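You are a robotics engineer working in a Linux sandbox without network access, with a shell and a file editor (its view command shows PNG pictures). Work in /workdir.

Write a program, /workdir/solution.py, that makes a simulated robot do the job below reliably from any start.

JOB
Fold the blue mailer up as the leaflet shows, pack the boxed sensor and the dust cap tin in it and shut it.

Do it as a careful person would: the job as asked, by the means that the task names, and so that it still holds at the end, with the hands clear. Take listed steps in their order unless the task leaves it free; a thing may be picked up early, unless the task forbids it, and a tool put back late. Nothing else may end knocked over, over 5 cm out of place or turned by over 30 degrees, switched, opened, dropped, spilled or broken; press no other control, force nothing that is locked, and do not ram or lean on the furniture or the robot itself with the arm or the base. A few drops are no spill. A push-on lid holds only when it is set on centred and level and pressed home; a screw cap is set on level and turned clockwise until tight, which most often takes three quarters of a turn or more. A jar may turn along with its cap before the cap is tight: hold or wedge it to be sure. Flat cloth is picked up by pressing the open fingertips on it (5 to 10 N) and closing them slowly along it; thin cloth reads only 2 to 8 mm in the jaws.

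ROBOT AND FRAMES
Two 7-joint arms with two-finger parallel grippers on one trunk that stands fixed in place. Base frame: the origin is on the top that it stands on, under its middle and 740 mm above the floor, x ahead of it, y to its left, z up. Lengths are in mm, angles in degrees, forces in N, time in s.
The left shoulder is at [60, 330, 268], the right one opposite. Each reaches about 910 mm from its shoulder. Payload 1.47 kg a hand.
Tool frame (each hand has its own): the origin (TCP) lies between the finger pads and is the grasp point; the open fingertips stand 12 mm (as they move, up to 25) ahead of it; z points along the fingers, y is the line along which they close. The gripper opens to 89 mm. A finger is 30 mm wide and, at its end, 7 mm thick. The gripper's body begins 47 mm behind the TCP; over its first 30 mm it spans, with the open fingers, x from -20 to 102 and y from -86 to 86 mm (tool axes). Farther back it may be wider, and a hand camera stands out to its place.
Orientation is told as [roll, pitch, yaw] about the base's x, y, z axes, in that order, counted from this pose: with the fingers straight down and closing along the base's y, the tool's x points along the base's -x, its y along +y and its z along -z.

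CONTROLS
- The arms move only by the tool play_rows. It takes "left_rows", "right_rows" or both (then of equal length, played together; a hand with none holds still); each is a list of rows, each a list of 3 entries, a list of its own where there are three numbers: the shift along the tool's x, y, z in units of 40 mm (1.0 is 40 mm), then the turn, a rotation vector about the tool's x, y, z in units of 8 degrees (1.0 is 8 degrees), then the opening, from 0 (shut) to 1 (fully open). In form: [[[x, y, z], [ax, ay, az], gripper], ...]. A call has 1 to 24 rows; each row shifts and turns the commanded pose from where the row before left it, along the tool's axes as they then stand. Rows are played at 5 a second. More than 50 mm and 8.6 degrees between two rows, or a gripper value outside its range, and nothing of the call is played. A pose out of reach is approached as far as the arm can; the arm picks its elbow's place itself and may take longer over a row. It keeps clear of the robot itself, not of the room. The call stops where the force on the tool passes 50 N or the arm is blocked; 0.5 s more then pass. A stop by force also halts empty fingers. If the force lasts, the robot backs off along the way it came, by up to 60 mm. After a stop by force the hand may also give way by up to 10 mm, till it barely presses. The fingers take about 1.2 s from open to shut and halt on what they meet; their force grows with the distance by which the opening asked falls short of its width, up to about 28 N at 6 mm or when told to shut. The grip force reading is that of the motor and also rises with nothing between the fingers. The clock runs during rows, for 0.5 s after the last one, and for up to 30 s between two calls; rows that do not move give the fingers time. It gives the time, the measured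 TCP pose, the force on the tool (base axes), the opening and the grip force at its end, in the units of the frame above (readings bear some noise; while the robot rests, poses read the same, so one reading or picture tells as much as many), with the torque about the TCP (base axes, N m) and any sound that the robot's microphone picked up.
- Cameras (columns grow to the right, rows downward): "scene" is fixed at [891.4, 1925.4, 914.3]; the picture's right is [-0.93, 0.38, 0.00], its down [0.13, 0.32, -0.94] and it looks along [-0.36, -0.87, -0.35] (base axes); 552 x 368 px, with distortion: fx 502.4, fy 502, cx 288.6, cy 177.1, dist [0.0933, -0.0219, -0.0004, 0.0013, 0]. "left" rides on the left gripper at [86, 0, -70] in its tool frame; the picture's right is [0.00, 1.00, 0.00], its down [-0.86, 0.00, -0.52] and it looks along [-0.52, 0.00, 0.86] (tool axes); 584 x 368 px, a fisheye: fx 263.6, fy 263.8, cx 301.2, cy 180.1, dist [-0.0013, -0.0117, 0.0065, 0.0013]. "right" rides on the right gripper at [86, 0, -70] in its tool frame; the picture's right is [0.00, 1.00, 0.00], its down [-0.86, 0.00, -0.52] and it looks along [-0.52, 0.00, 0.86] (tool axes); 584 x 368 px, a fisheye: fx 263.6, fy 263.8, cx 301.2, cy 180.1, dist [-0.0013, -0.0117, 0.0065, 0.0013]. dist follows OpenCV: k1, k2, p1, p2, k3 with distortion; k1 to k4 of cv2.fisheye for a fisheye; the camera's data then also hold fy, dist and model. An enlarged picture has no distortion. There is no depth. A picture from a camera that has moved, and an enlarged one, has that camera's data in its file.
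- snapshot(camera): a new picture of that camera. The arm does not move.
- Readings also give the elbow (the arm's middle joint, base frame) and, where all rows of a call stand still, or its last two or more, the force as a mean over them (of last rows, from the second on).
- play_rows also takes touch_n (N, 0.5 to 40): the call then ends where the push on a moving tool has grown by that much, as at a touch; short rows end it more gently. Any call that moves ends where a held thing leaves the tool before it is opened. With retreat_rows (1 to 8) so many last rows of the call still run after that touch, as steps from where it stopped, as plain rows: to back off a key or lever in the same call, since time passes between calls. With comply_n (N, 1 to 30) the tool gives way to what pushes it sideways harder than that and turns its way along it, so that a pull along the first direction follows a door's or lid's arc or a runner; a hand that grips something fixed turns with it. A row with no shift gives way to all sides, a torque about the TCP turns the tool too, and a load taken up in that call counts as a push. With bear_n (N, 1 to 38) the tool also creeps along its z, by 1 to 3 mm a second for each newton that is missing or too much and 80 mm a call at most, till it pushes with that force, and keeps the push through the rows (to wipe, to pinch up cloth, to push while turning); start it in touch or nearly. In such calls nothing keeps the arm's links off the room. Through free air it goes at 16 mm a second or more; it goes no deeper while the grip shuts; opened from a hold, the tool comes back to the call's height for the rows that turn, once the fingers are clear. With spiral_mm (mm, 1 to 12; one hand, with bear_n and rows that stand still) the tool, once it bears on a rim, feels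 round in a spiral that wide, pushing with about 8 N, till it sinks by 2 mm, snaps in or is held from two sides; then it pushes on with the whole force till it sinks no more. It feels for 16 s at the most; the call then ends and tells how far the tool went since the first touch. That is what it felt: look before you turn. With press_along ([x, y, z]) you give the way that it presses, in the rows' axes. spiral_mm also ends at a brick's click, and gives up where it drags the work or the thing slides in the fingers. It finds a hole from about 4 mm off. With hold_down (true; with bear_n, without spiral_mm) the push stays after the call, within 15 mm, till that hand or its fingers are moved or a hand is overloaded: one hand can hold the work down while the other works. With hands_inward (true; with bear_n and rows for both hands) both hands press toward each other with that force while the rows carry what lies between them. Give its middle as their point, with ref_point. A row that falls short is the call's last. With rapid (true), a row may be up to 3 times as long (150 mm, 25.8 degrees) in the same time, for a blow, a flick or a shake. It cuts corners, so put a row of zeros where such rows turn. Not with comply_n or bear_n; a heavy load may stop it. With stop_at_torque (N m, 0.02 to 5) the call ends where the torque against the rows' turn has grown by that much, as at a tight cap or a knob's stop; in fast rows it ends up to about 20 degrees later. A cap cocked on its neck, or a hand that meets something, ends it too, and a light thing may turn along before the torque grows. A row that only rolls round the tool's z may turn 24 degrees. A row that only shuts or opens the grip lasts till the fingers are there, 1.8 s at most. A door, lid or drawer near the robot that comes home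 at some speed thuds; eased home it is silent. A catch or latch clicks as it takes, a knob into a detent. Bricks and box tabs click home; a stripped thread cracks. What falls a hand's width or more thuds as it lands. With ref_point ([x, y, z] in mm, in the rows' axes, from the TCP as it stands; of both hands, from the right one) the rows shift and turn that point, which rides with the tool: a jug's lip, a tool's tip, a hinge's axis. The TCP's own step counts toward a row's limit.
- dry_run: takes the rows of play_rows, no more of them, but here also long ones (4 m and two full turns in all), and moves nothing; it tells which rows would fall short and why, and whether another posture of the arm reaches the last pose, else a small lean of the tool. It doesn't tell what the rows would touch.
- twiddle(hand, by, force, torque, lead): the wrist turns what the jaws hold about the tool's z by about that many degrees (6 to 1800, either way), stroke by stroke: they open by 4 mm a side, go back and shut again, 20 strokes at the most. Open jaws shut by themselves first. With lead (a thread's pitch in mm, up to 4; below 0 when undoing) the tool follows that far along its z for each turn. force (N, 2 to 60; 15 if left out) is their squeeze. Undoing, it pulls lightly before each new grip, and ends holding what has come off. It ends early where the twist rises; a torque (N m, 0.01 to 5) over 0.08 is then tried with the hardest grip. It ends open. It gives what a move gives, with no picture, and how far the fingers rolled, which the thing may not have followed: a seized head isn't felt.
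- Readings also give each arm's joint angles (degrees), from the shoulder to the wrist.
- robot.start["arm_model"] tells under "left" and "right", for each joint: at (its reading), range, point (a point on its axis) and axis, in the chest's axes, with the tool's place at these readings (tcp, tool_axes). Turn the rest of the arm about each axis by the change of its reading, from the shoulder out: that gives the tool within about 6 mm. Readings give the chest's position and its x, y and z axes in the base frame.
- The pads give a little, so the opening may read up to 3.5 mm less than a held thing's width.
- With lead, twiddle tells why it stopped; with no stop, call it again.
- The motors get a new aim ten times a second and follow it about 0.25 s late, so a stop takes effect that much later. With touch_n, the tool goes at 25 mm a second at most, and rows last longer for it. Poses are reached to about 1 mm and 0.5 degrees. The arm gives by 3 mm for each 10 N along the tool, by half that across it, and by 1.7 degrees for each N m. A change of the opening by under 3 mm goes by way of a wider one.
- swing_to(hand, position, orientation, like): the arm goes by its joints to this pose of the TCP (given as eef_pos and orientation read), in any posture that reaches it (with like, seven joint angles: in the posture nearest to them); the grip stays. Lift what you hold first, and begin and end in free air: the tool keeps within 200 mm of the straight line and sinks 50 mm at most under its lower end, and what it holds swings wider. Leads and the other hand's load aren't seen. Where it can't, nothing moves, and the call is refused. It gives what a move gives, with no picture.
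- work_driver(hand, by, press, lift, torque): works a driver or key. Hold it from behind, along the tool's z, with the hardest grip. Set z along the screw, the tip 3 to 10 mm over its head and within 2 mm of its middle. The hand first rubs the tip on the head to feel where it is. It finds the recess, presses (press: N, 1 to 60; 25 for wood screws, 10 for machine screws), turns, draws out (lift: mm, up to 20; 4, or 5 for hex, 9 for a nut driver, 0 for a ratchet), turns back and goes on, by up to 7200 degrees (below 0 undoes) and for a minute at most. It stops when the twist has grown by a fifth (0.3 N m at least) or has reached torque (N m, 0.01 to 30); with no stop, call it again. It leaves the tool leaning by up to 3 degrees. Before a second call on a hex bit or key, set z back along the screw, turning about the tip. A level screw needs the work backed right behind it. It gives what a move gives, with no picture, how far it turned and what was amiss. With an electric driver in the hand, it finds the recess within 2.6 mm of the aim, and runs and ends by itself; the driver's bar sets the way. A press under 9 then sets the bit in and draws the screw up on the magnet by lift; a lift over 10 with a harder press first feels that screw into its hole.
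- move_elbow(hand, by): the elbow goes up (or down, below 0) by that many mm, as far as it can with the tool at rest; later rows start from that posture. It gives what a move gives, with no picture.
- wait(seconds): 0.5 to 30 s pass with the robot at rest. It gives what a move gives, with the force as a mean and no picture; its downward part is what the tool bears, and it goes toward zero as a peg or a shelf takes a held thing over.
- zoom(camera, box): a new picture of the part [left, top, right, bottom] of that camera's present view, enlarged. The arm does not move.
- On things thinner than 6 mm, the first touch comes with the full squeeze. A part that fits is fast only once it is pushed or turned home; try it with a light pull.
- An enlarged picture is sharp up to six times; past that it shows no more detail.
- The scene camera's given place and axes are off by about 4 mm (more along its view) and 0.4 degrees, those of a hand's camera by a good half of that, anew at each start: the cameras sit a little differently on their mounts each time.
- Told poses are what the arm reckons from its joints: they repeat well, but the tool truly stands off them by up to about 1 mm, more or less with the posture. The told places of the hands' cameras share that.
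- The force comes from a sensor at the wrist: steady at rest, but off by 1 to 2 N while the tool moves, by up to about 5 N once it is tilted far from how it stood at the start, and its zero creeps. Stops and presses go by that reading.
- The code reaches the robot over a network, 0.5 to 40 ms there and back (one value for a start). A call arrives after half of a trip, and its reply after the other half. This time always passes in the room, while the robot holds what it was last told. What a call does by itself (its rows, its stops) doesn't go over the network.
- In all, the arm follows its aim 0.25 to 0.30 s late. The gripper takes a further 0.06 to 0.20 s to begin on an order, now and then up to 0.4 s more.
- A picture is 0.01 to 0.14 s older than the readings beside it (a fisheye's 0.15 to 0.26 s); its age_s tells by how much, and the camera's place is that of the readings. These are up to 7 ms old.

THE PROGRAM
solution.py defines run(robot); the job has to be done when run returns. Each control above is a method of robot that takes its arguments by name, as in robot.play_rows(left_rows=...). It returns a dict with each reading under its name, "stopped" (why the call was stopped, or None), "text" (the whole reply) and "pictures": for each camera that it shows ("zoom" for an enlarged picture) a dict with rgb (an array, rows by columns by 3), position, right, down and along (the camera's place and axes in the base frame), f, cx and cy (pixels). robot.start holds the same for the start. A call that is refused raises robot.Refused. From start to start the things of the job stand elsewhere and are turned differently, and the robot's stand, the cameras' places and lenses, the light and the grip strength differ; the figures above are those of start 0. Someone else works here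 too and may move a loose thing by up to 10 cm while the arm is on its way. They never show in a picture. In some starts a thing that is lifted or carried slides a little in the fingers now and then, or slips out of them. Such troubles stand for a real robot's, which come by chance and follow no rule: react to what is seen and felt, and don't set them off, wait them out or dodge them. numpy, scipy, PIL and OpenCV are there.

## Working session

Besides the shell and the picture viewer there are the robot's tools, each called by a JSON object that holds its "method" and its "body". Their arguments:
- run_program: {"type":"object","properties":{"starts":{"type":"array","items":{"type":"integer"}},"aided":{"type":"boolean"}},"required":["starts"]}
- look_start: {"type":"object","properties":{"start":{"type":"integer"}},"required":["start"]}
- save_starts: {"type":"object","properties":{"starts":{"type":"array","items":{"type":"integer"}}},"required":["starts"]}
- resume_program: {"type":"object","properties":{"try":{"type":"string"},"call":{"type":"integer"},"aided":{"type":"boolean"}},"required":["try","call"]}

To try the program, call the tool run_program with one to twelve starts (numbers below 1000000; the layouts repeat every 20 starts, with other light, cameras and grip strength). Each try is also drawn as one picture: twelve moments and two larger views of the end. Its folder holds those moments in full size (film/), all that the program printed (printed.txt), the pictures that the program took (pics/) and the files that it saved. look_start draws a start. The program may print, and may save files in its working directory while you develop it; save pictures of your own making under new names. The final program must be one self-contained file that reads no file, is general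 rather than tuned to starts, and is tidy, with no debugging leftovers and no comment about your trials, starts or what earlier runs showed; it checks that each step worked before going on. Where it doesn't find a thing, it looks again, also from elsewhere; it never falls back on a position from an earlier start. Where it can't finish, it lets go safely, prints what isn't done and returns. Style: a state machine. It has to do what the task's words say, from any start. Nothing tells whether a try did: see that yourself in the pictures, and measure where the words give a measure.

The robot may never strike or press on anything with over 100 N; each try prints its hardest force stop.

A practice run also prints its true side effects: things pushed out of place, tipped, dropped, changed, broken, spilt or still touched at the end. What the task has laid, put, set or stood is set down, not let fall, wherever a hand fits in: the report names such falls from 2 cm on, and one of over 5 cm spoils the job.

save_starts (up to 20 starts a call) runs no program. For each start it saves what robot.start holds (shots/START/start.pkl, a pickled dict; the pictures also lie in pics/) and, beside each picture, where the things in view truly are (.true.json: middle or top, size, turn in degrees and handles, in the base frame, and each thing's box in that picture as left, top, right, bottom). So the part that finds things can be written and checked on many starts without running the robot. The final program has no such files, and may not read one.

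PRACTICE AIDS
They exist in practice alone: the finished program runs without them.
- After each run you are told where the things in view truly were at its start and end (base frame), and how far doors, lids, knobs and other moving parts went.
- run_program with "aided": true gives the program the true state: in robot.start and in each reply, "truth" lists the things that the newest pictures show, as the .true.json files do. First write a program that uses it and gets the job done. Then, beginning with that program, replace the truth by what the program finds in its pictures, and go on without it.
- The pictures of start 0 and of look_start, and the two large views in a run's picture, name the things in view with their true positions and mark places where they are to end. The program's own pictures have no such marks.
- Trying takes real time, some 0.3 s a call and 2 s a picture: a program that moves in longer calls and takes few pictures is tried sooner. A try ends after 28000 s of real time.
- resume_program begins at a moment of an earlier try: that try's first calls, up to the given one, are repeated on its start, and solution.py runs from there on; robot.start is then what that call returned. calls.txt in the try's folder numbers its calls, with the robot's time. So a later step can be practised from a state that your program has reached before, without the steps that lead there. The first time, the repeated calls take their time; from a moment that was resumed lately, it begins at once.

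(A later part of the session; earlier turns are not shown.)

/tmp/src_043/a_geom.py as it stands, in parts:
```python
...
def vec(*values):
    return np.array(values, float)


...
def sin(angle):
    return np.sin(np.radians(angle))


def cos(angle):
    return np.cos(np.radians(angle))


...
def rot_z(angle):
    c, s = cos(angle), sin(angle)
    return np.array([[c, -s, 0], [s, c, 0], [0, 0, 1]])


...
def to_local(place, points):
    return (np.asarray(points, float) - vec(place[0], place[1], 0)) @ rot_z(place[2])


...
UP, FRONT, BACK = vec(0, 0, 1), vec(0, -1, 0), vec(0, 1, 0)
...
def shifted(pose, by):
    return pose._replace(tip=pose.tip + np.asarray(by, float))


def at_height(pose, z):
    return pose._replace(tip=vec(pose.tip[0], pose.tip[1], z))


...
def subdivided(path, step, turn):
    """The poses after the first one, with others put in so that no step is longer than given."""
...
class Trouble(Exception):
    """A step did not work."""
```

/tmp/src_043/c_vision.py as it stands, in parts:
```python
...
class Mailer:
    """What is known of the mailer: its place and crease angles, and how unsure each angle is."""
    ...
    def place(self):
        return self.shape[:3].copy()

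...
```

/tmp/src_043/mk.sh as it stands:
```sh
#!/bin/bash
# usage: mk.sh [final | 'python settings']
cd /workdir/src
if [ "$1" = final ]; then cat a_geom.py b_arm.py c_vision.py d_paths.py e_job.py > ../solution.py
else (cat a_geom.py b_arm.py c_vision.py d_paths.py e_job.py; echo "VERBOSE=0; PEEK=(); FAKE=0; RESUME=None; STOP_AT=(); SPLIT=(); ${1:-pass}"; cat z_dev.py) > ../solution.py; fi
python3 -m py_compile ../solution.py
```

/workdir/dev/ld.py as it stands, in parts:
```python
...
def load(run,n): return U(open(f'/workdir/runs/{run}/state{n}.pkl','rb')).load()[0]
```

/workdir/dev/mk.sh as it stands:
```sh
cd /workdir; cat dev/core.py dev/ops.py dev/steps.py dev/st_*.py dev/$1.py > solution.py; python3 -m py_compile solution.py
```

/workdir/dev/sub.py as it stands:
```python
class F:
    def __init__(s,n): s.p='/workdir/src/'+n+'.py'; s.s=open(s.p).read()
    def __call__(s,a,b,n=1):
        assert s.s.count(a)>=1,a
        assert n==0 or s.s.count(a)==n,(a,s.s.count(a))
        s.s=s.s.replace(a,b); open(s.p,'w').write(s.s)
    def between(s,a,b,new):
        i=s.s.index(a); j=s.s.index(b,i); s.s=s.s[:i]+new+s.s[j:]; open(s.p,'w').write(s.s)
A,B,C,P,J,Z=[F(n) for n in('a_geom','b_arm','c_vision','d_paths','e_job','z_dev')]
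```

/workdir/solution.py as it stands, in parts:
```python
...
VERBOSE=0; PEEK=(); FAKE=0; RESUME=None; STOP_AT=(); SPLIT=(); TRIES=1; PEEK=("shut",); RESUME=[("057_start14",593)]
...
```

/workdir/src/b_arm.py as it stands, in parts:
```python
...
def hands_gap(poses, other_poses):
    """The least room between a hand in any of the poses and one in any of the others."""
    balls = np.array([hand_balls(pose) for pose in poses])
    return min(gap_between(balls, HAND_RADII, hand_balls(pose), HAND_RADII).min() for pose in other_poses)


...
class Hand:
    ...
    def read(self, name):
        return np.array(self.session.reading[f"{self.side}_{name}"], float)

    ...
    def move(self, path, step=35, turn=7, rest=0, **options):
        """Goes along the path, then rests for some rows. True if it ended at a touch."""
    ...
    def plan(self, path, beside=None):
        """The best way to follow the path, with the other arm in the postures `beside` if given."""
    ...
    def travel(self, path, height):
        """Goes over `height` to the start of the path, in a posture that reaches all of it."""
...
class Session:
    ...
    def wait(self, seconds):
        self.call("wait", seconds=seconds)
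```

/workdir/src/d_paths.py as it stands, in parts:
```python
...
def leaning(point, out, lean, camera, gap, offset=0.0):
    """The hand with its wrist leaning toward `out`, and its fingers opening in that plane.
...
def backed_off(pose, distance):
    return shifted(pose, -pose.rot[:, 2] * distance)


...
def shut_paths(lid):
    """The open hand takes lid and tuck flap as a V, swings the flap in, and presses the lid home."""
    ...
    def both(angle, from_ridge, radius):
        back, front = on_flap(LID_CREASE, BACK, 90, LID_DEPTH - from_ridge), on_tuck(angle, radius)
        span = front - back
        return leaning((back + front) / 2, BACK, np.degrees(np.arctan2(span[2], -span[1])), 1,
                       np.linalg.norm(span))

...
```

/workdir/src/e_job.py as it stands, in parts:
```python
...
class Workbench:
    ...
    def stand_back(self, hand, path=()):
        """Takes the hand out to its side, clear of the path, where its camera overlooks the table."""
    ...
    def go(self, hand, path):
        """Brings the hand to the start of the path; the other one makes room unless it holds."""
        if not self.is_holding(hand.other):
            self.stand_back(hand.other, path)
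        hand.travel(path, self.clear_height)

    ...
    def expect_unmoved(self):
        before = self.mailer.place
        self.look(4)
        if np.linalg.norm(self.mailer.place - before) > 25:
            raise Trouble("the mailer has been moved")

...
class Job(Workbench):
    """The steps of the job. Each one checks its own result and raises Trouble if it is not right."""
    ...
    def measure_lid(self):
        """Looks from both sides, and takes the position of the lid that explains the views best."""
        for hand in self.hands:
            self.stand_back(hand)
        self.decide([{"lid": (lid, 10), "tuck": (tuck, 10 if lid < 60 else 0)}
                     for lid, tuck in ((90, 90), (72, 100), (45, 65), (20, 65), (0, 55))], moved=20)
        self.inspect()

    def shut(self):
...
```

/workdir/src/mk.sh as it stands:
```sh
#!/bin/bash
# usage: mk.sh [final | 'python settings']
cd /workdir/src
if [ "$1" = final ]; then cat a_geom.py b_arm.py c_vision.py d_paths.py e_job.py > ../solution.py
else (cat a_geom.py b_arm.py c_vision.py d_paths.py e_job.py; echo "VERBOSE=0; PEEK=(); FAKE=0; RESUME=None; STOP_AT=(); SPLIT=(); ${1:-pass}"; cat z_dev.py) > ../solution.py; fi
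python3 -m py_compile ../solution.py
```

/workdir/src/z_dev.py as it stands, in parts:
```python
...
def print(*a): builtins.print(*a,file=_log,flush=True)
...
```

```bash
cd /workdir; cut -c1-170 runs/059_start14/log.txt
```

```text
== shut the lid call593 t866.8 real1
  L1 t872 [267.  84. 120.] err[ 2.  -0.2  0.2] ag0.96 o16608 d0.5 f93/90 b89/91 t51/54 fe+90 be+90 o+91/90 t+89 i+88/92 w+97 fe-90 be-90 o-89/90 t-89/93 i-88/87 w-101/99
   <move(self.mailer.path([above] F[-1.  0. -1.] O[-0. -0.  0.] g52 z186> t874 [268.  82. 120.] f90 b91 t54 o+90 i+92 o-90 t-93 i-87 w-99
   <move(self.mailer.path(catch[2 F[ 1. -2.  9.] O[-0. -0.  0.] g31 z145> t877 [266.  80. 120.] tilt5 l10 t116 t+87
   <d >= 60 or not hand.move(self F[ 4.  2. 13.] O[-0. -0.  0.] g30 z98> t882 [254.  74. 120.] tilt2 l58 t103
    STOP 883.8 stopped in row 4 (left hand): the held thing left the tool; the comman shut
   <move([shifted(hand.pose, UP * F[-1. -0.  1.] O[ 0. -0.  0.] g29 z108> t885 [250.  72. 120.] l55 t86
   <move([shifted(hand.pose, UP * F[-1. -0.  0.] O[-0. -0.  0.] g29 z228> t886  l31 t67
  L2 t892 [250.  73. 120.] err[ 1.  -0.4 -0.1] ag0.82 o6020 d0.5 l36 t90/67 t+89/87 w+98/95
  L3 t892 [250.  73. 120.] err[ 1.  -0.4  0.1] ag0.84 o5903 d0.5 t100/67
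  L4 t892 [250.  73. 120.] err[ 1.  -0.4  0.3] ag0.93 o6366 d0.5 l32 t66/67
  L5 t892 [250.  73. 120.] err[ 1.1 -0.4  0.3] ag0.93 o6377 d0.5 
  L6 t892 [250.  73. 120.] err[ 1.2 -0.3  0.3] ag0.93 o6404 d0.5 
  L7 t898 [248.  73. 120.] err[1.3 1.1 0.3] ag0.94 o21073 d0.3 l29/31 w+93 w-96/98
Could not shut the lid: the lid does not stay shut.
Not done: shut the lid.
end t 898.4 real 73
```

```bash
cd /workdir; cat > /tmp/e.py <<'E'
exec(open('/workdir/dev/sub.py').read())
P('''both(100, 22, 35), both(118, 26, 34), both(130, 28, 34)]''','''both(100, 22, 35), both(117, 26, 34)]''')
E
python3 /tmp/e.py; cat > dev/kin.py <<'E'
import numpy as np,pickle,sys,time
G={'__name__':'sol'}
for f in('a_geom','b_arm','c_vision','d_paths','e_job'): exec(compile(open(f'/workdir/src/{f}.py').read(),f,'exec'),G)
globals().update({k:v for k,v in G.items() if not k.startswith('__')})
np.set_printoptions(precision=1,suppress=True,linewidth=200)
class R_:
    class Refused(Exception): pass
    def __init__(s,n): s.start=pickle.load(open(f'/workdir/shots/{n}/start.pkl','rb'))
def mkjob(n,place=None):
    j=Job(R_(n))
    if place is not None: j.mailer=Mailer(vec(*place))
    return j
E
cat > /tmp/t.py <<'E'
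exec(open('/workdir/dev/kin.py').read())
j=mkjob(0,(270,80,120))
catch,swing,home=shut_paths(0)
L=j.mailer.path([at_height(catch[0],290)]+catch+swing+home); pl=j.left.plan(L); print('left',pl.score)
for az,lean,cam,x in product((180,160,140),(45,60),(1,-1),(-60,-35)):
    out=vec(cos(az),sin(az),0)
    p=leaning((x,72,14),out,lean,cam,0)
    path=j.mailer.path([at_height(backed_off(p,100),200),backed_off(p,100),p])
    print(az,lean,cam,x,round(j.right.plan(path).score),round(j.right.plan(path[-1:],pl.postures).score),round(hands_gap(L,path[-1:])))
E
python3 /tmp/t.py
```

```text
left 24.64439852579293
180 45 1 -60 25 25 41
180 45 1 -35 25 25 32
180 45 -1 -60 25 25 70
180 45 -1 -35 25 25 50
180 60 1 -60 25 25 68
180 60 1 -35 25 25 57
180 60 -1 -60 25 25 91
180 60 -1 -35 25 25 77
160 45 1 -60 15 18 70
160 45 1 -35 13 25 52
160 45 -1 -60 10 24 70
160 45 -1 -35 4 25 52
160 60 1 -60 17 18 96
160 60 1 -35 10 15 78
160 60 -1 -60 17 25 97
160 60 -1 -35 10 24 78
140 45 1 -60 -99 21 73
140 45 1 -35 -51 22 55
140 45 -1 -60 -99 21 73
140 45 -1 -35 -99 23 55
140 60 1 -60 -99 5 94
140 60 1 -35 -99 10 76
140 60 -1 -60 -99 12 94
140 60 -1 -35 -99 20 76
```

```bash
cd /workdir; cat > /tmp/e.py <<'E'
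exec(open('/workdir/dev/sub.py').read())
P('''def on_lid(''','''def backstop_path():
    """Shut fingers come down behind the back wall and close up to it, so that the box cannot slide."""
    return [leaning((-45, y, z), (-1, 0, 0), 60, -1, 0) for y, z in ((105, 120), (105, 14), (69, 14))]


def on_lid(''')
J.between('''    def shut(self):''','''# Each state:''','''    def shut(self):
        """One hand backs the box; the other guides the tuck flap in and presses the lid home."""
        hand, stop, lid = self.left, self.right, self.mailer["lid"]
        catch, swing, home = shut_paths(max(0, lid))
        if lid >= 62:
            catch, swing, home = [shifted(home[1], UP * 30)], home[1:2], home[2:]
        self.go(stop, self.mailer.path(backstop_path()))
        self.expect_unmoved()
        stop.move(self.mailer.path(backstop_path()[:2]))
        stop.move(self.mailer.path(backstop_path()[2:]), step=10)
        above = at_height(catch[0], self.clear_height)
        hand.travel(self.mailer.path([above] + catch + swing + home), self.clear_height)
        self.expect_unmoved()
        hand.move(self.mailer.path(catch[:1]))
        hand.move(self.mailer.path(catch), step=10, rest=2)
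        if not hand.move(self.mailer.path(swing), step=15, turn=7.5, rest=2, touch_n=20):
            hand.move(self.mailer.path(home), step=10, touch_n=20)
            self.session.wait(15)
        hand.move([shifted(hand.pose, UP * 10)], step=3)
        hand.move([shifted(hand.pose, UP * 120)])
        stop.move(self.mailer.path(backstop_path()[1::-1]))
        self.measure_lid()
        if self.mailer["lid"] < 86:
            raise Trouble("the lid does not stay shut")
        for hand in self.hands:
            self.stand_back(hand)


''')
E
cat dev/sub.py; python3 /tmp/e.py; grep -n "def shut(" -A32 src/e_job.py | tail -8; src/mk.sh 'TRIES=1; PEEK=("shut",); RESUME=[("057_start14",593)]'
```

```text
class F:
    def __init__(s,n): s.p='/workdir/src/'+n+'.py'; s.s=open(s.p).read()
    def __call__(s,a,b,n=1):
        assert s.s.count(a)>=1,a
        assert n==0 or s.s.count(a)==n,(a,s.s.count(a))
        s.s=s.s.replace(a,b); open(s.p,'w').write(s.s)
    def between(s,a,b,new):
        i=s.s.index(a); j=s.s.index(b,i); s.s=s.s[:i]+new+s.s[j:]; open(s.p,'w').write(s.s)
A,B,C,P,J,Z=[F(n) for n in('a_geom','b_arm','c_vision','d_paths','e_job','z_dev')]
819-            self.stand_back(hand)
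820-
821-
822-# Each state: the step that does it, that step's arguments, and the state that follows unless the
823-# step names another. A state whose step is in trouble is entered again.
824-STATES = {
825-    "find the things": (Job.survey, (), "make room"),
826-    "make room": (Job.clear_table, (), "raise the front wall"),
```

{"method": "resume_program", "body": {"try": "057_start14", "call": 593, "aided": true}}

```text
start 14: the program ran to its end; ended at 943 s after 43 calls; force stops 0; side effects: none; picture: runs/060_start14/film.png
truly, at the start (base frame, mm): blue mailer middle [147.0, 163.0, 2.0], turned 59.0 degrees; boxed sensor middle [189.0, -192.0, 10.0], turned 147.0 degrees; blue mailer inside top [144.0, 165.0, 3.0], turned 59.0 degrees; dust cap tin middle [99.0, 9.0, 12.0], turned 115.0 degrees; blue mailer front wall middle [219.0, 121.0, 2.0], turned to 0.0 degrees (shut 90.0, open 0.0); blue mailer right front ear middle [274.0, 214.0, 2.0], turned to -0.0 degrees (shut 90.0, open 0.0); blue mailer right inner wall middle [243.0, 323.0, 2.0], turned to 0.0 degrees (shut 90.0, open 0.0); blue mailer left front ear middle [163.0, 28.0, 2.0], turned to -0.0 degrees (shut 90.0, open 0.0); blue mailer right wall top middle [226.0, 295.0, 2.0], turned to 0.0 degrees (shut 90.0, open 0.0); blue mailer right outer wall middle [208.0, 266.0, 2.0], turned to -0.0 degrees (shut 90.0, open 0.0); blue mailer right back ear middle [132.0, 299.0, 2.0], turned to 0.0 degrees (shut 90.0, open 0.0); blue mailer left outer wall middle [86.0, 61.0, 2.0], turned to -0.0 degrees (shut 90.0, open 0.0); blue mailer left wall top middle [69.0, 32.0, 2.0], turned to 0.0 degrees (shut 90.0, open 0.0); blue mailer left inner wall middle [52.0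, 4.0, 2.0], turned to 0.0 degrees (shut 90.0, open 0.0)
truly, at the end (base frame, mm): blue mailer right wall top middle [227.0, 158.0, 63.0], turned to 87.1 degrees (shut 90.0, open 0.0); blue mailer right front ear middle [254.0, 175.0, 32.0], turned to 89.5 degrees (shut 90.0, open 0.0)
truly, parts that move: blue mailer front wall turns from 90 (shut) to 0 (open) degrees: 0 at the start, 0 to 90 on the way, 85.4 at the end; blue mailer right front ear turns from 90 (shut) to 0 (open) degrees: -0 at the start, -0 to 89.5 on the way, 89.5 at the end; blue mailer right inner wall turns from 90 (shut) to 0 (open) degrees: 0 at the start, 0 to 92.2 on the way, 92.2 at the end; blue mailer left front ear turns from 90 (shut) to 0 (open) degrees: -0 at the start, -0 to 89.5 on the way, 89.5 at the end; blue mailer right wall top turns from 90 (shut) to 0 (open) degrees: 0 at the start, 0 to 87.1 on the way, 87.1 at the end; blue mailer right outer wall turns from 90 (shut) to 0 (open) degrees: -0 at the start, -0 to 89.6 on the way, 89.5 at the end; blue mailer right back ear turns from 90 (shut) to 0 (open) degrees: 0 at the start, 0 to 0 on the way, 0 at the end; blue mailer left outer wall turns from 90 (shut) to 0 (open) degrees: -0 at the start, -0 to 89.6 on the way, 89.6 at the end
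```

```bash
cd /workdir; cut -c1-170 runs/060_start14/log.txt
```

```text
== shut the lid call593 t866.8 real1
  L1 t878 [269.  85. 120.] err[ 2.2 -2.4  0. ] ag0.90 o26370 d0.4 f92/90 b89/91 t54/54 fe+90 be+90 o+91/90 t+90/87 i+88/92 w+98/95 fe-90 be-90/90 o-89/90 t-89/93 i-88/87 
   <move(self.mailer.path(backsto F[-1. -0. -1.] O[-0.  0. -0.] g0 z14> t880 [268.  82. 120.] f90 b91 t54 o+90 i+92 w+95 be-90 o-90 t-93 i-87 w-99
   <move(self.mailer.path(backsto F[-0.  0. -0.] O[-0.  0. -0.] g0 z14> t881 [270.  84. 121.] t+87
  L2 t885 [270.  87. 121.] err[ 2.8 -1.2  0.5] ag0.85 o39871 d0.8 
   <move(self.mailer.path(catch[: F[-0.  0. -0.] O[-0. -0. -0.] g52 z212> t887  
   <move(self.mailer.path(catch), F[-0. -1.  3.] O[-0. -0. -0.] g35 z147> t890  l2 t112
   <t hand.move(self.mailer.path( F[-1. -3.  2.] O[-0.  2.  0.] g35 z77> t896 [269.  85. 122.] l68 t114
   <move(self.mailer.path(home),  F[-1. -1.  2.] O[-0.  0. -0.] g67 z60> t899 [271.  86. 122.] f85 l90 t89
   <move([shifted(hand.pose, UP * F[ 1.  0. -0.] O[-0.  0. -0.] g66 z70> t916  
   <move([shifted(hand.pose, UP * F[-0. -0.  0.] O[-1.  0. -0.] g66 z190> t917  
   <move(self.mailer.path(backsto F[ 0.  0. -1.] O[ 0.  0. -0.] g0 z120> t918  
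  L3 t932 [271.  87. 122.] err[ 0.8 -0.6 -0.2] ag0.92 o5659 d0.5 l88 t90
  L4 t932 [271.  87. 122.] err[ 0.8 -0.5 -0.2] ag0.92 o5659 d0.5 t100
  L5 t932 [271.  87. 122.] err[ 0.8 -0.5 -0.2] ag0.92 o5659 d0.5 t83
  L6 t932 [271.  87. 122.] err[ 0.8 -0.5 -0.2] ag0.84 o5498 d0.5 l79 t78
  L7 t932 [271.  87. 122.] err[ 0.8 -0.5 -0.1] ag0.73 o3981 d0.5 l43 t55 w-97
  L8 t940 [271.  87. 122.]  ag0.95 o33027 d0.7 f91/85 l88/91 t90/89 fe+90/90 fe-90/90 w-101/98
The mailer is folded, packed and shut.
end t 942.7 real 108
```

```bash
cd /workdir; cat > /tmp/e.py <<'E'
exec(open('/workdir/dev/sub.py').read())
P('''range(0, 71, 7) if angle > lid]
    home = [(70, 26, -30, 46), (71, 27, -10, 66), (77, 30, 0, 66), (84, 32, 0, 66), (93, 32, 0, 66)]''','''range(3, 67, 7) if angle > lid]
    home = [(67, 26, -30, 46), (69, 27, -10, 66), (75, 30, 0, 66), (84, 32, 0, 66), (93, 32, 0, 66)]''')
E
cat > /tmp/t.py <<'E'
exec(open('/workdir/dev/kin.py').read())
catch,swing,home=shut_paths(0)
for p in subdivided(swing[-2:]+home,10,7):
    s=np.sign(p.rot[1,1]); print((p.tip-s*p.rot[:,1]*p.gap/2)[1:],(p.tip-s*p.rot[:,1]*(p.gap/2+7))[1:],round(p.gap))
E
python3 /tmp/t.py; python3 /tmp/e.py; echo; python3 /tmp/t.py
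```

```text
[-41.1  69.5] [-45.9  64.4] 35
[-41.5  63.7] [-46.   58.4] 35
[-47.3  64.4] [-52.4  59.6] 38
[-53.1  65.5] [-58.7  61.3] 42
[-59.   67.2] [-65.1  63.7] 46
[-67.3  69.6] [-73.8  66.9] 53
[-75.6  73. ] [-82.3  71. ] 59
[-83.7  77.1] [-90.6  75.9] 66
[-84.1  78.7] [-91.1  78.1] 66
[-84.2  80.2] [-91.2  80.2] 66
[-83.9  71.2] [-90.9  71.2] 66
[-84.1  65.6] [-91.1  65.6] 66
[-84.4  59.9] [-91.4  59.9] 66

[-40.3  76.1] [-45.5  71.3] 35
[-41.2  70.3] [-46.   65.3] 35
[-46.5  70.2] [-51.8  65.6] 38
[-52.   70.4] [-57.7  66.3] 42
[-57.5  70.9] [-63.5  67.4] 46
[-66.  73.] [-72.4  70.2] 53
[-74.5  75.9] [-81.2  73.9] 59
[-82.8  79.6] [-89.7  78.4] 66
[-83.3  81.2] [-90.2  80.6] 66
[-83.5  82.7] [-90.5  82.7] 66
[-83.7  77. ] [-90.7  77. ] 66
[-83.9  71.2] [-90.9  71.2] 66
[-84.1  65.6] [-91.1  65.6] 66
[-84.4  59.9] [-91.4  59.9] 66
```

```bash
cd /workdir; src/mk.sh 'TRIES=2; PEEK=("shut",); RESUME=[("057_start14",593)]
_sp=shut_paths; _n=[0]
def shut_paths(lid):
    c,s,h=_sp(lid); _n[0]+=1
    w=lambda p:Pose(p.tip-np.sign(p.rot[1,1])*p.rot[:,1]*8,p.rot,p.gap+16)
    return ([w(p) for p in c],[w(p) for p in s],[w(h[0])]+h[1:]) if _n[0]==1 else (c,s,h)'
```

```text
(no output)
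```

{"method": "resume_program", "body": {"try": "057_start14", "call": 593, "aided": true}}

```text
start 14: the program ran to its end; ended at 867 s after 0 calls; force stops 0; side effects: none; picture: runs/061_start14/film.png
truly, at the start (base frame, mm): blue mailer middle [147.0, 163.0, 2.0], turned 59.0 degrees; boxed sensor middle [189.0, -192.0, 10.0], turned 147.0 degrees; blue mailer inside top [144.0, 165.0, 3.0], turned 59.0 degrees; dust cap tin middle [99.0, 9.0, 12.0], turned 115.0 degrees; blue mailer front wall middle [219.0, 121.0, 2.0], turned to 0.0 degrees (shut 90.0, open 0.0); blue mailer right front ear middle [274.0, 214.0, 2.0], turned to -0.0 degrees (shut 90.0, open 0.0); blue mailer right inner wall middle [243.0, 323.0, 2.0], turned to 0.0 degrees (shut 90.0, open 0.0); blue mailer left front ear middle [163.0, 28.0, 2.0], turned to -0.0 degrees (shut 90.0, open 0.0); blue mailer right wall top middle [226.0, 295.0, 2.0], turned to 0.0 degrees (shut 90.0, open 0.0); blue mailer right outer wall middle [208.0, 266.0, 2.0], turned to -0.0 degrees (shut 90.0, open 0.0); blue mailer right back ear middle [132.0, 299.0, 2.0], turned to 0.0 degrees (shut 90.0, open 0.0); blue mailer left outer wall middle [86.0, 61.0, 2.0], turned to -0.0 degrees (shut 90.0, open 0.0); blue mailer left wall top middle [69.0, 32.0, 2.0], turned to 0.0 degrees (shut 90.0, open 0.0); blue mailer left inner wall middle [52.0, 4.0, 2.0], turned to 0.0 degrees (shut 90.0, open 0.0)
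truly, at the end (base frame, mm): blue mailer middle [268.0, 82.0, 2.0], turned 120.0 degrees; boxed sensor middle [286.0, 50.0, 13.0], turned -150.0 degrees; blue mailer inside top [264.0, 80.0, 3.0], turned 120.0 degrees; dust cap tin middle [250.0, 105.0, 12.0], turned 147.0 degrees; blue mailer tuck flap middle [242.0, 67.0, 182.0], turned to 54.0 degrees (shut 90.0, open 0.0); blue mailer lid middle [222.0, 56.0, 115.0], turned to -0.3 degrees (shut 90.0, open 0.0); blue mailer right lid wing middle [204.0, 132.0, 115.0], turned to 94.7 degrees (shut 90.0, open 0.0); blue mailer left lid wing middle [278.0, 3.0, 115.0], turned to 98.6 degrees (shut 90.0, open 0.0); blue mailer right wall top middle [225.0, 156.0, 63.0], turned to 87.1 degrees (shut 90.0, open 0.0); blue mailer left wall top middle [310.0, 9.0, 62.0], turned to 92.6 degrees (shut 90.0, open 0.0); blue mailer back wall middle [222.0, 56.0, 32.0], turned to 90.7 degrees (shut 90.0, open 0.0); blue mailer front wall middle [314.0, 109.0, 32.0], turned to 90.0 degrees (shut 90.0, open 0.0); blue mailer right inner wall middle [227.0, 153.0, 33.0], turned to 92.2 degrees (shut 90.0, open 0.0); blue mailer left inner wall middle [308.0, 12.0, 32.0], turned to 86.7 degrees (shut 90.0, open 0.0); blue mailer right outer wall middle [223.0, 159.0, 32.0], turned to 89.6 degrees (shut 90.0, open 0.0); blue mailer left outer wall middle [312.0, 6.0, 32.0], turned to 89.6 degrees (shut 90.0, open 0.0)
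truly, parts that move: blue mailer front wall turns from 90 (shut) to 0 (open) degrees: 0 at the start, 0 to 90 on the way, 90 at the end; blue mailer right front ear turns from 90 (shut) to 0 (open) degrees: -0 at the start, -0 to -0 on the way, -0 at the end; blue mailer right inner wall turns from 90 (shut) to 0 (open) degrees: 0 at the start, 0 to 92.2 on the way, 92.2 at the end; blue mailer left front ear turns from 90 (shut) to 0 (open) degrees: -0 at the start, -0 to -0 on the way, -0 at the end; blue mailer right wall top turns from 90 (shut) to 0 (open) degrees: 0 at the start, 0 to 87.1 on the way, 87.1 at the end; blue mailer right outer wall turns from 90 (shut) to 0 (open) degrees: -0 at the start, -0 to 89.6 on the way, 89.6 at the end; blue mailer right back ear turns from 90 (shut) to 0 (open) degrees: 0 at the start, 0 to 0 on the way, 0 at the end; blue mailer left outer wall turns from 90 (shut) to 0 (open) degrees: -0 at the start, -0 to 89.6 on the way, 89.6 at the end
```

```bash
cd /workdir; cut -c1-130 runs/061_start14/log.txt
```

```text
== shut the lid call593 t866.8 real1
Traceback (most recent call last):
  File "solution.py", line 2010, in run
    try: work(job,state)
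         ~~~~^^^^^^^^^^^
  File "solution.py", line 1891, in work
    state = step(job, *arguments) or following
            ~~~~^^^^^^^^^^^^^^^^^
  File "solution.py", line 1995, in step
    return fn(job,*a)
  File "solution.py", line 1832, in shut
    catch, swing, home = shut_paths(max(0, lid))
                         ~~~~~~~~~~^^^^^^^^^^^^^
  File "solution.py", line 1903, in shut_paths
    c,s,h=_sp(lid); _n[0]+=1
                    ^^^^^^^^
TypeError: can only concatenate str (not "int") to str

end t 866.8 real 1
```

```bash
cd /workdir; sed -i 's/_n=\[0\]/_nn=[0]/; s/_n\[0\]/_nn[0]/g' solution.py; grep -n "_nn" solution.py | cut -c1-80
```

```text
1901:_sp=shut_paths; _nn=[0]
1903:    c,s,h=_sp(lid); _nn[0]+=1
1905:    return ([w(p) for p in c],[w(p) for p in s],[w(h[0])]+h[1:]) if _nn[0]=
```

{"method": "resume_program", "body": {"try": "057_start14", "call": 593, "aided": true}}

```text
start 14: the program ran to its end; ended at 996 s after 82 calls; force stops 0; side effects: none; picture: runs/062_start14/film.png
truly, at the start (base frame, mm): blue mailer middle [147.0, 163.0, 2.0], turned 59.0 degrees; boxed sensor middle [189.0, -192.0, 10.0], turned 147.0 degrees; blue mailer inside top [144.0, 165.0, 3.0], turned 59.0 degrees; dust cap tin middle [99.0, 9.0, 12.0], turned 115.0 degrees; blue mailer front wall middle [219.0, 121.0, 2.0], turned to 0.0 degrees (shut 90.0, open 0.0); blue mailer right front ear middle [274.0, 214.0, 2.0], turned to -0.0 degrees (shut 90.0, open 0.0); blue mailer right inner wall middle [243.0, 323.0, 2.0], turned to 0.0 degrees (shut 90.0, open 0.0); blue mailer left front ear middle [163.0, 28.0, 2.0], turned to -0.0 degrees (shut 90.0, open 0.0); blue mailer right wall top middle [226.0, 295.0, 2.0],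 turned to 0.0 degrees (shut 90.0, open 0.0); blue mailer right outer wall middle [208.0, 266.0, 2.0], turned to -0.0 degrees (shut 90.0, open 0.0); blue mailer right back ear middle [132.0, 299.0, 2.0], turned to 0.0 degrees (shut 90.0, open 0.0); blue mailer left outer wall middle [86.0, 61.0, 2.0], turned to -0.0 degrees (shut 90.0, open 0.0); blue mailer left wall top middle [69.0, 32.0, 2.0], turned to 0.0 degrees (shut 90.0, open 0.0); blue mailer left inner wall middle [52.0, 4.0, 2.0], turned to 0.0 degrees (shut 90.0, open 0.0)
truly, at the end (base frame, mm): blue mailer right wall top middle [222.0, 156.0, 63.0], turned to 87.1 degrees (shut 90.0, open 0.0); blue mailer right front ear middle [247.0, 174.0, 31.0], turned to 89.5 degrees (shut 90.0, open 0.0)
truly, parts that move: blue mailer front wall turns from 90 (shut) to 0 (open) degrees: 0 at the start, 0 to 91.3 on the way, 89.1 at the end; blue mailer right front ear turns from 90 (shut) to 0 (open) degrees: -0 at the start, -0 to 89.5 on the way, 89.5 at the end; blue mailer right inner wall turns from 90 (shut) to 0 (open) degrees: 0 at the start, 0 to 92.2 on the way, 92.2 at the end; blue mailer left front ear turns from 90 (shut) to 0 (open) degrees: -0 at the start, -0 to 89.5 on the way, 89.5 at the end; blue mailer right wall top turns from 90 (shut) to 0 (open) degrees: 0 at the start, 0 to 87.1 on the way, 87.1 at the end; blue mailer right outer wall turns from 90 (shut) to 0 (open) degrees: -0 at the start, -0 to 89.6 on the way, 89.5 at the end; blue mailer right back ear turns from 90 (shut) to 0 (open) degrees: 0 at the start, 0 to 0 on the way, 0 at the end; blue mailer left outer wall turns from 90 (shut) to 0 (open) degrees: -0 at the start, -0 to 89.6 on the way, 89.6 at the end
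```

```bash
cd /workdir; cut -c1-130 runs/062_start14/log.txt
```

```text
== shut the lid call593 t866.8 real1
  L1 t878 [269.  85. 120.] err[ 2.  -2.5  0.2] ag0.88 o25847 d0.3 f93/90 b89/91 t55/54 fe+90 be+90 o+90/90 t+90/87 i+88/92 w+98/95
   <move(self.mailer.path(backsto F[-0. -0. -1.] O[-0.  0. -0.] g0 z14> t880 [268.  82. 120.] f90 b91 t54 o+90 i+92 w+95 be-90 o-9
   <move(self.mailer.path(backsto F[-0. -0. -0.] O[-0.  0. -0.] g0 z14> t881 [269.  84. 121.] t+87
  L2 t885 [269.  86. 121.] err[ 2.1 -1.1  0.1] ag0.86 o39781 d0.8 
   <move(self.mailer.path(catch[: F[-0. -0. -1.] O[-0.  0. -0.] g68 z215> t886  
   <move(self.mailer.path(catch), F[-0. -1.  1.] O[-1. -0. -0.] g50 z149> t889  l2 t98
   <t hand.move(self.mailer.path( F[ 2. -0. 12.] O[-0.  1. -0.] g50 z87> t895 [269.  84. 121.] tilt3 l58 t102
    STOP 896.3 stopped in row 3 (left hand): the held thing left the tool; the comman shut
   <move([shifted(hand.pose, UP * F[-0. -1.  1.] O[-0.  1. -0.] g51 z97> t897 [268.  83. 121.] l54 t97
   <move([shifted(hand.pose, UP * F[-1. -0. -0.] O[-1.  0. -0.] g51 z216> t899 [268.  84. 122.] l31 t58
   <move(self.mailer.path(backsto F[-0.  0. -1.] O[-0. -0. -0.] g0 z119> t900  
  L3 t915 [268.  85. 122.] err[ 0.6 -0.5 -0.5] ag0.86 o5933 d0.5 l35 t90/58
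  L4 t915 [268.  85. 122.] err[ 0.6 -0.4 -0.5] ag0.87 o5853 d0.5 t100/58
  L5 t915 [268.  85. 122.] err[ 0.8 -0.4 -0.3] ag0.95 o6418 d0.5 t56/58
  L6 t915 [268.  85. 122.] err[ 0.9 -0.4 -0.3] ag0.95 o6414 d0.5 
  L7 t915 [268.  85. 122.] err[ 0.9 -0.4 -0.3] ag0.96 o6416 d0.5 l31
  L8 t922 [267.  85. 122.] err[ 0.8  0.3 -0.2] ag0.93 o21606 d0.3 l31/31 w+94
Could not shut the lid: the lid does not stay shut.
== shut the lid call633 t921.6 real85
  L9 t932 [270.  86. 122.] err[ 0.7 -3.  -0.1] ag0.88 o19832 d0.3 
   <move(self.mailer.path(backsto F[-1.  0. -0.] O[ 0.  0. -0.] g0 z14> t934  
   <move(self.mailer.path(backsto F[-0.  1. -1.] O[-0. -0. -0.] g0 z15> t936 [271.  86. 123.] 
  L10 t940 [272.  89. 123.] err[ 1.8 -2.2  0.3] ag0.84 o36619 d0.8 
   <move(self.mailer.path(catch[: F[ 0.  0. -0.] O[-0. -0. -0.] g52 z202> t942  
   <move(self.mailer.path(catch), F[ 2. -3.  2.] O[-1.  3. -0.] g35 z127> t945 [269.  86. 124.] tilt2 l35 t106
   <t hand.move(self.mailer.path( F[-0. -2.  2.] O[-1.  3.  1.] g35 z84> t948 [269.  86. 124.] l64 t109
   <move(self.mailer.path(home),  F[-1. -1.  2.] O[-1.  0. -0.] g67 z62> t951 [270.  86. 124.] l89 t90
   <move([shifted(hand.pose, UP * F[ 0.  0. -0.] O[-0.  0. -0.] g66 z71> t968  
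   <move([shifted(hand.pose, UP * F[ 0. -0. -0.] O[-1.  0. -0.] g66 z191> t970  
   <move(self.mailer.path(backsto F[-1.  0. -0.] O[ 0. -0. -1.] g0 z120> t971  
  L11 t985 [270.  87. 125.] err[ 1.4 -0.5  0.6] ag0.95 o5747 d0.5 l89 t90
  L12 t985 [270.  87. 125.] err[ 1.4 -0.5  0.6] ag0.95 o5748 d0.5 t100
  L13 t985 [270.  87. 125.] err[ 1.4 -0.4  0.5] ag0.95 o5741 d0.5 t83
  L14 t985 [269.  87. 124.] err[ 1.5 -0.4  0.5] ag0.84 o5534 d0.5 f98 l78 t77
  L15 t985 [270.  87. 125.] err[ 1.4 -0.4  0.6] ag0.71 o4013 d0.5 f93 l43 t56
  L16 t992 [269.  88. 125.]  ag0.87 o31640 d0.7 l90/90 t100/90 fe+90/90 fe-90/90
The mailer is folded, packed and shut.
end t 995.5 real 172
```

```bash
cd /workdir; cat > /tmp/e.py <<'E'
exec(open('/workdir/dev/sub.py').read())
P('''(105, 14), (69, 14))]''','''(105, 14), (67, 14))]''')
J('''        above = at_height(catch[0], self.clear_height)
        hand.travel(self.mailer.path([above] + catch + swing + home), self.clear_height)
        self.expect_unmoved()
''','''        backed = self.mailer.shape[:3] = self.mailer.place + rot_z(self.mailer.place[2]) @ FRONT * 2
        hand.travel(self.mailer.path([at_height(catch[0], self.clear_height)] + catch + swing + home), self.clear_height)
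        self.expect_unmoved(8)
        self.mailer.shape[:3] = backed
''')
J('''    def expect_unmoved(self):''','''    def expect_unmoved(self, within=25):''')
J('''self.mailer.place - before) > 25:
            raise Trouble("the mailer has been moved")''','''self.mailer.place - before) > within:
            raise Trouble("the mailer has been moved")''')
E
python3 /tmp/e.py; cut -c1-330 runs/057_start5/log.txt | head -30; for r in 057_start14 057_start2 057_start18; do echo $r; grep -v "^  L\|^  item\|heard" runs/$r/log.txt | cut -c1-250 | head -40 | grep -v "^== \(fold\|lock\|pack\|shut\|check\)"; done
```

```text
== find the things call0 t0.0 real0
  L1 t37 [261.  88.  78.] err[-0.9  0.1 -0.5] ag0.99 o198680 d0.2 
== make room call22 t37.1 real54
  item dust cap tin [ 334. -178.    0.] share0.82 err[-1.9 -0.9] z9.0 tilt0 
  item dust cap tin [ 288. -373.    0.] share0.83 err[-1.4 -0.1] z9.0 tilt0 
    refused swing_to it found no way there; nothing moved left [  66. -136.  141.] [ 97.  -3.  -6. 142. -29.  24.  56.]
    REACH 68.0 clear_table/pick/go/travel/travel ['left hand out of reach, approached as far as the arm can: row 21 (row 21: the arm would meet the other arm; short by 16.0 mm and 2.0 degrees)'] [array([ 56.,  -5.,  34., 143., -22.,  24.,  50.])] [array([  80., -133.,  149.])]
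    REACH 68.8 clear_table/pick/go/travel/travel ['left hand out of reach, approached as far as the arm can: row 1 (row 1: the arm would meet the other arm; short by 17.0 mm and 2.0 degrees)'] [array([ 56.,  -5.,  34., 143., -21.,  24.,  50.])] [array([  81., -133.,  149.])]
Could not make room: the left hand did not get to its work.
== make room call41 t68.8 real91
    refused swing_to it found no way there; nothing moved left [  65. -135.  145.] [ 97.  -4.  -6. 142. -28.  25.  55.]
    REACH 70.8 clear_table/pick/go/travel/travel ['left hand out of reach, approached as far as the arm can: row 1 (row 1: the arm would meet the other arm; short by 4.0 mm and 0.0 degrees)'] [array([ 56.,  -5.,  34., 142., -22.,  24.,  50.])] [array([  80., -134.,  149.])]
    REACH 71.6 clear_table/pick/go/travel/travel ['left hand out of reach, approached as far as the arm can: row 1 (row 1: the arm would meet the other arm; short by 16.0 mm and 2.0 degrees)'] [array([ 56.,  -5.,  34., 142., -22.,  24.,  50.])] [array([  80., -134.,  149.])]
Could not make room: the left hand did not get to its work.
== make room call43 t71.6 real94
    refused swing_to it found no way there; nothing moved left [  65. -135.  145.] [ 97.  -4.  -6. 142. -28.  25.  55.]
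    REACH 73.0 clear_table/pick/go/travel/travel ['left hand out of reach, approached as far as the arm can: row 1 (row 1: the arm would meet the other arm; short by 4.0 mm and 1.0 degrees)'] [array([ 56.,  -5.,  34., 142., -22.,  24.,  50.])] [array([  80., -134.,  149.])]
    REACH 73.8 clear_table/pick/go/travel/travel ['left hand out of reach, approached as far as the arm can: row 1 (row 1: the arm would meet the other arm; short by 16.0 mm and 2.0 degrees)'] [array([ 56.,  -5.,  34., 142., -22.,  24.,  50.])] [array([  80., -134.,  149.])]
Could not make room: the left hand did not get to its work.
Not done: make room, raise the front wall, set the front wall, raise the back wall, fold the left ears, lock the left wall, fold the right ears, lock the right wall, pack the sensor, pack the tin, fold the right wing, fold the tuck flap, fold the left wing, check the flaps, shut the lid.
end t 73.8 real 96
057_start14
== find the things call0 t0.0 real0
== make room call23 t35.9 real45
== raise the front wall call53 t77.7 real95
    STOP 106.6 stopped in row 3 (left hand): the held thing left the tool; the comman raise_front/drag
    STOP 108.2 stopped in row 2 (left hand): the force on the tool passed its limit a raise_front/drag
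Could not raise the front wall: the left hand was stopped: stopped in row 2 (left hand): the force on the tool passed its limit at 50 N (the readings are from after the stop); the commanded pose is now the measured one.
== raise the front wall call82 t110.7 real152
    STOP 136.3 stopped in row 3 (left hand): the held thing left the tool; the comman raise_front/drag
    STOP 144.4 stopped in row 3 (left hand): the held thing left the tool; the comman raise_front/drag
    STOP 150.7 stopped in row 3 (left hand): the held thing left the tool; the comman raise_front/drag
    STOP 153.5 stopped in row 3 (left hand): the held thing left the tool; the comman raise_front/drag
    STOP 157.0 stopped in row 3 (left hand): the held thing left the tool; the comman raise_front/drag
    STOP 162.6 stopped in row 3 (left hand): the held thing left the tool; the comman raise_front/drag
    STOP 191.2 stopped in row 3 (left hand): the held thing left the tool; the comman raise_front/drag
    STOP 222.0 stopped in row 2 (right hand): the force on the tool passed its limit  raise_front/lift_front_edge
Could not raise the front wall: the left hand was stopped: stopped in row 2 (right hand): the force on the tool passed its limit at 50 N (the readings are from after the stop); the commanded pose is now the measured one.
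== raise the front wall call177 t227.2 real335
    STOP 261.3 stopped in row 3 (left hand): the held thing left the tool; the comman raise_front/drag
== set the front wall call246 t312.5 real485
== raise the back wall call268 t354.6 real563
   <.move(entry[1:], rest=1) F[-1.  0. -1.] O[-0.  0. -0.] g0 z8> t363 [ 257.  103. -175.] tilt19 f70 fe+-6 fe--6
   <r.move(self.mailer.path([Pose F[-0. -0.  0.] O[-1.  0. -1.] g0 z9> t368 [ 274.  110. -176.] tilt5 f86 b3 l2
   <r.bear(HOLD_FORCE) F[ 6. -7. 27.] O[-1.  0. -1.] g0 z2> t373 [ 274.  109. -177.] b9 l6
   <.move(lift, step=9, rest=2) F[-0.  1. -0.] O[ 6. -1. 24.] g0 z177> t379 [ 275.  107. -179.] b71 l9 t3
   <.move(self.mailer.path([under F[-1.  0.  0.] O[ 8. -0. 24.] g0 z89> t381  b37 l2
   <r.move([shifted(holder.pose,  F[-0. -0. -1.] O[-0.  0. -0.] g0 z13> t382 [ 275.  108. -179.] 
   <move(entry[:2]) F[-1. -0.  0.] O[1. 0. 1.] g0 z8> t541 [260.  30. 110.] f90 b86 be+-13 fe-92
   <move(entry[2:]) F[-0.  0.  0.] O[-0.  0. -0.] g0 z8> t543 [260.  31. 110.] tilt10 f83 o+4 be-87
   <move(rise, step=20) F[-1. -0. -0.] O[ 1. -0.  1.] g0 z106> t546 [260.  30. 110.] f90 o+1 o-82 t-6 i-5
   <move(roll, step=10, rest=3) F[-0.  0.  2.] O[ 1. -1. -1.] g54 z78> t549  be-90 o-90 t-59 i-12
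    STOP 558.7 stopped in row 4 (right hand): the held thing left the tool; the comma lock_side/seat_tabs
    STOP 561.0 stopped in row 4 (right hand): the held thing left the tool; the comma lock_side/seat_tabs
   <move(entry[:2]) F[-0. -1.  0.] O[ 0. -0.  0.] g0 z7> t634 [259. -31.  70.] fe+93 t-93 i-86
   <move(entry[2:]) F[-0. -1.  0.] O[ 0. -0.  0.] g0 z7> t635 [259. -32.  70.] tilt6 
   <move(rise, step=20) F[1. 0. 0.] O[-0. -0.  0.] g0 z106> t639 [259. -32.  70.] be+89 o+81 t+6 i+5
   <move(roll, step=10, rest=3) F[ 1. -0.  2.] O[-1.  1.  2.] g53 z77> t642  be+91 o+90 t+56 i+13
057_start2
== find the things call0 t0.0 real0
== make room call23 t39.0 real52
== raise the front wall call53 t79.2 real101
    STOP 110.8 stopped in row 3 (left hand): the held thing left the tool; the comman raise_front/drag
    STOP 122.7 stopped in row 3 (left hand): the held thing left the tool; the comman raise_front/drag
    STOP 152.9 stopped in row 3 (right hand): the force on the tool passed its limit  raise_front/lift_front_edge
Could not raise the front wall: the left hand was stopped: stopped in row 3 (right hand): the force on the tool passed its limit at 50 N (the readings are from after the stop); the commanded pose is now the measured one.
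    REACH 158.1 withdraw ["right hand out of reach, approached as far as the arm can: row 4 (row 4: the arm would meet the robot's body; short by 23.0 mm and 0.0 degrees)"] [array([ 83.,   7.,   9., 141., -71.,  42.,  41.])] [array([150.,  99.,  84.]
== raise the front wall call117 t158.1 real230
    STOP 181.0 stopped in row 3 (left hand): the held thing left the tool; the comman raise_front/drag
    STOP 194.1 stopped in row 3 (left hand): the held thing left the tool; the comman raise_front/drag
    STOP 229.1 stopped in row 3 (right hand): the force on the tool passed its limit  raise_front/lift_front_edge
Could not raise the front wall: the left hand was stopped: stopped in row 3 (right hand): the force on the tool passed its limit at 50 N (the readings are from after the stop); the commanded pose is now the measured one.
== raise the front wall call175 t234.5 real341
    STOP 269.8 stopped in row 3 (left hand): the held thing left the tool; the comman raise_front/drag
== set the front wall call239 t316.5 real477
== raise the back wall call260 t361.8 real576
   <.move(entry[1:], rest=1) F[-1. -2. -0.] O[ 0. -0. -1.] g0 z9> t370 [ 258.  103. -175.] tilt19 f71 fe+-7 fe--7
   <r.move(self.mailer.path([Pose F[0. 0. 0.] O[-1. -2. -0.] g0 z10> t375 [ 275.  110. -176.] tilt5 f86 b3 l2
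   <r.bear(HOLD_FORCE) F[ 7. -7. 28.] O[-2. -1. -1.] g0 z2> t380 [ 275.  109. -176.] b9 l6
    STOP 383.6 stopped in row 19 (left hand): the force on the tool passed its limit  raise_back/start_back
Could not raise the back wall: the right hand was stopped: stopped in row 19 (left hand): the force on the tool passed its limit at 50 N (the readings are from after the stop); the commanded pose is now the measured one.
== raise the back wall call277 t388.5 real640
   <.move(entry[1:], rest=1) F[-2. -1. -0.] O[ 0.  0. -1.] g0 z8> t430 [ 251.  111. -175.] tilt29 f57 b17 l-0
   <r.move(self.mailer.path([Pose F[ 0. -0. -1.] O[-1. -2.  0.] g0 z8> t435 [ 271.  112. -175.] tilt5 f73
   <r.bear(HOLD_FORCE) F[ 8. -9. 27.] O[-1. -1.  0.] g0 z3> t441 [ 271.  112. -175.] 
   <.move(lift, step=9, rest=2) F[-1. -1. -0.] O[ 6. -1. 22.] g0 z176> t448 [ 272.  109. -178.] b71 l9 t3
   <.move(self.mailer.path([under F[-2. -1. -1.] O[ 6. -1. 22.] g0 z88> t450  b36 l2
   <r.move([shifted(holder.pose,  F[ 0.  0. -1.] O[-1. -2. -0.] g0 z13> t451 [ 271.  110. -178.] 
   <move(entry[:2]) F[ 1. -1.  0.] O[-1.  0. -1.] g0 z9> t625 [259.  31. 110.] f90 b87 be+-13 fe-97
   <move(entry[2:]) F[ 2. -1.  0.] O[-0.  0. -1.] g0 z9> t627 [259.  32. 110.] tilt9 f83 o+4 be-84
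   <move(rise, step=20) F[ 0. -1.  0.] O[ 0.  0. -0.] g0 z107> t631 [258.  31. 110.] f90 b85 o+1 be-88 o-81 t-6 i-5
   <move(roll, step=10, rest=3) F[ 0. -1.  2.] O[-1.  0. -1.] g53 z80> t634  be-90 o-90 t-56 i-12
   <move(entry[:2]) F[-0. -1. -0.] O[0. 0. 2.] g0 z8> t724 [260. -30.  70.] fe+93 t-90 i-89
   <move(entry[2:]) F[ 0. -1. -1.] O[-0.  1.  2.] g0 z7> t725 [260. -31.  70.] tilt6 
   <move(rise, step=20) F[ 0. -1. -1.] O[-0.  1.  3.] g0 z106> t729 [260. -30.  70.] be+89 o+81 t+6 i+5
057_start18
== find the things call0 t0.0 real0
== make room call22 t37.1 real47
== raise the front wall call64 t92.6 real112
== set the front wall call98 t134.0 real189
    REACH 169.0 set_front/move_hold ['left hand out of reach, approached as far as the arm can: row 8 (row 8: the arm would meet the other arm; short by 7.0 mm and 7.0 degrees)'] [array([ 176.,  -55., -112.,  117.,  -54.,  105.,  102.])] [array([315.
== raise the back wall call124 t182.8 real280
   <.move(entry[1:], rest=1) F[-0. -0. -0.] O[ 0.  0. -0.] g0 z8> t193 [ 256.  102. -175.] tilt19 f70
   <r.move(self.mailer.path([Pose F[1. 0. 1.] O[-0. -0. -1.] g0 z8> t199 [ 273.  108. -176.] tilt4 f82 b4 l3
   <r.bear(HOLD_FORCE) F[ 3. -9. 27.] O[-0.  0. -1.] g0 z2> t203 [ 273.  108. -176.] b8 l6
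   <.move(lift, step=9, rest=2) F[ 1.  1. -0.] O[ 4. -3. 24.] g0 z176> t210 [ 273.  106. -178.] b70 l9 t3
   <.move(self.mailer.path([under F[-1. -0. -0.] O[ 4. -3. 25.] g0 z88> t212  b36 l2
   <r.move([shifted(holder.pose,  F[0. 1. 0.] O[-0. -0. -0.] g0 z13> t213 [ 273.  107. -178.] 
   <move(entry[:2]) F[ 1. -0.  0.] O[-1.  1. -1.] g0 z8> t376 [260.  29. 110.] f90 b88 be+-13 fe-92
   <move(entry[2:]) F[ 0. -0.  0.] O[-0. -0. -0.] g0 z8> t378 [259.  31. 110.] tilt9 f84 b86 o+3 t+2 be-88
   <move(rise, step=20) F[ 0. -1. -0.] O[0. 0. 0.] g0 z106> t381 [260.  30. 110.] f90 o+1 o-82 t-6 i-5
   <move(roll, step=10, rest=3) F[ 0. -1.  1.] O[0. 0. 0.] g54 z78> t384 [260.  29. 110.] be-90 o-90 t-59 i-12
   <move(entry[:2]) F[-1.  1. -1.] O[ 0.  0. -0.] g0 z8> t466 [259. -31.  70.] fe+92 t-93 i-86
   <move(entry[2:]) F[-1.  1. -1.] O[1. 0. 1.] g0 z8> t468 [259. -31.  70.] tilt6 
   <move(rise, step=20) F[ 0.  0. -1.] O[-0.  0.  0.] g0 z107> t472 [259. -31.  70.] be+91 o+81 t+6 i+5
   <move(roll, step=10, rest=3) F[-0. -0.  1.] O[ 0.  1. -1.] g53 z79> t475  o+90 t+56 i+13
    STOP 482.7 stopped in row 4 (left hand): the held thing left the tool; the comman lock_side/seat_tabs
The mailer is folded, packed and shut.
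end t 767.7 real 1486
```

```bash
cd /workdir; cat > /tmp/e.py <<'E'
exec(open('/workdir/dev/sub.py').read())
Z('''    if VERBOSE==2 and''','''    if WATCH and control=='play_rows' and any(w in where() for w in WATCH):
        Rz=rot_z(D['job'].mailer.place[2]); print(f"    t{r['t']} n{len(kw.get('left_rows') or kw.get('right_rows'))}",*[f"{h[0]} F{(np.array(r[h+'_force'])@Rz).round()} p{to_local(D['job'].mailer.place,r[h+'_eef_pos'])} g{r[h+'_finger_gap']} q{np.round(r[h+'_joint angles']) if h in JOINTS else ''}" for h in('left','right')])
    if VERBOSE==2 and''')
E
python3 /tmp/e.py; sed -i 's/SPLIT=(); /SPLIT=(); WATCH=(); JOINTS=(); /' src/mk.sh; src/mk.sh 'TRIES=1; WATCH=("lift_front_edge","press_down"); JOINTS=("right",); RESUME=[("057_start2",53)]; STOP_AT=("set the front wall",)'
```

```text
(no output)
```

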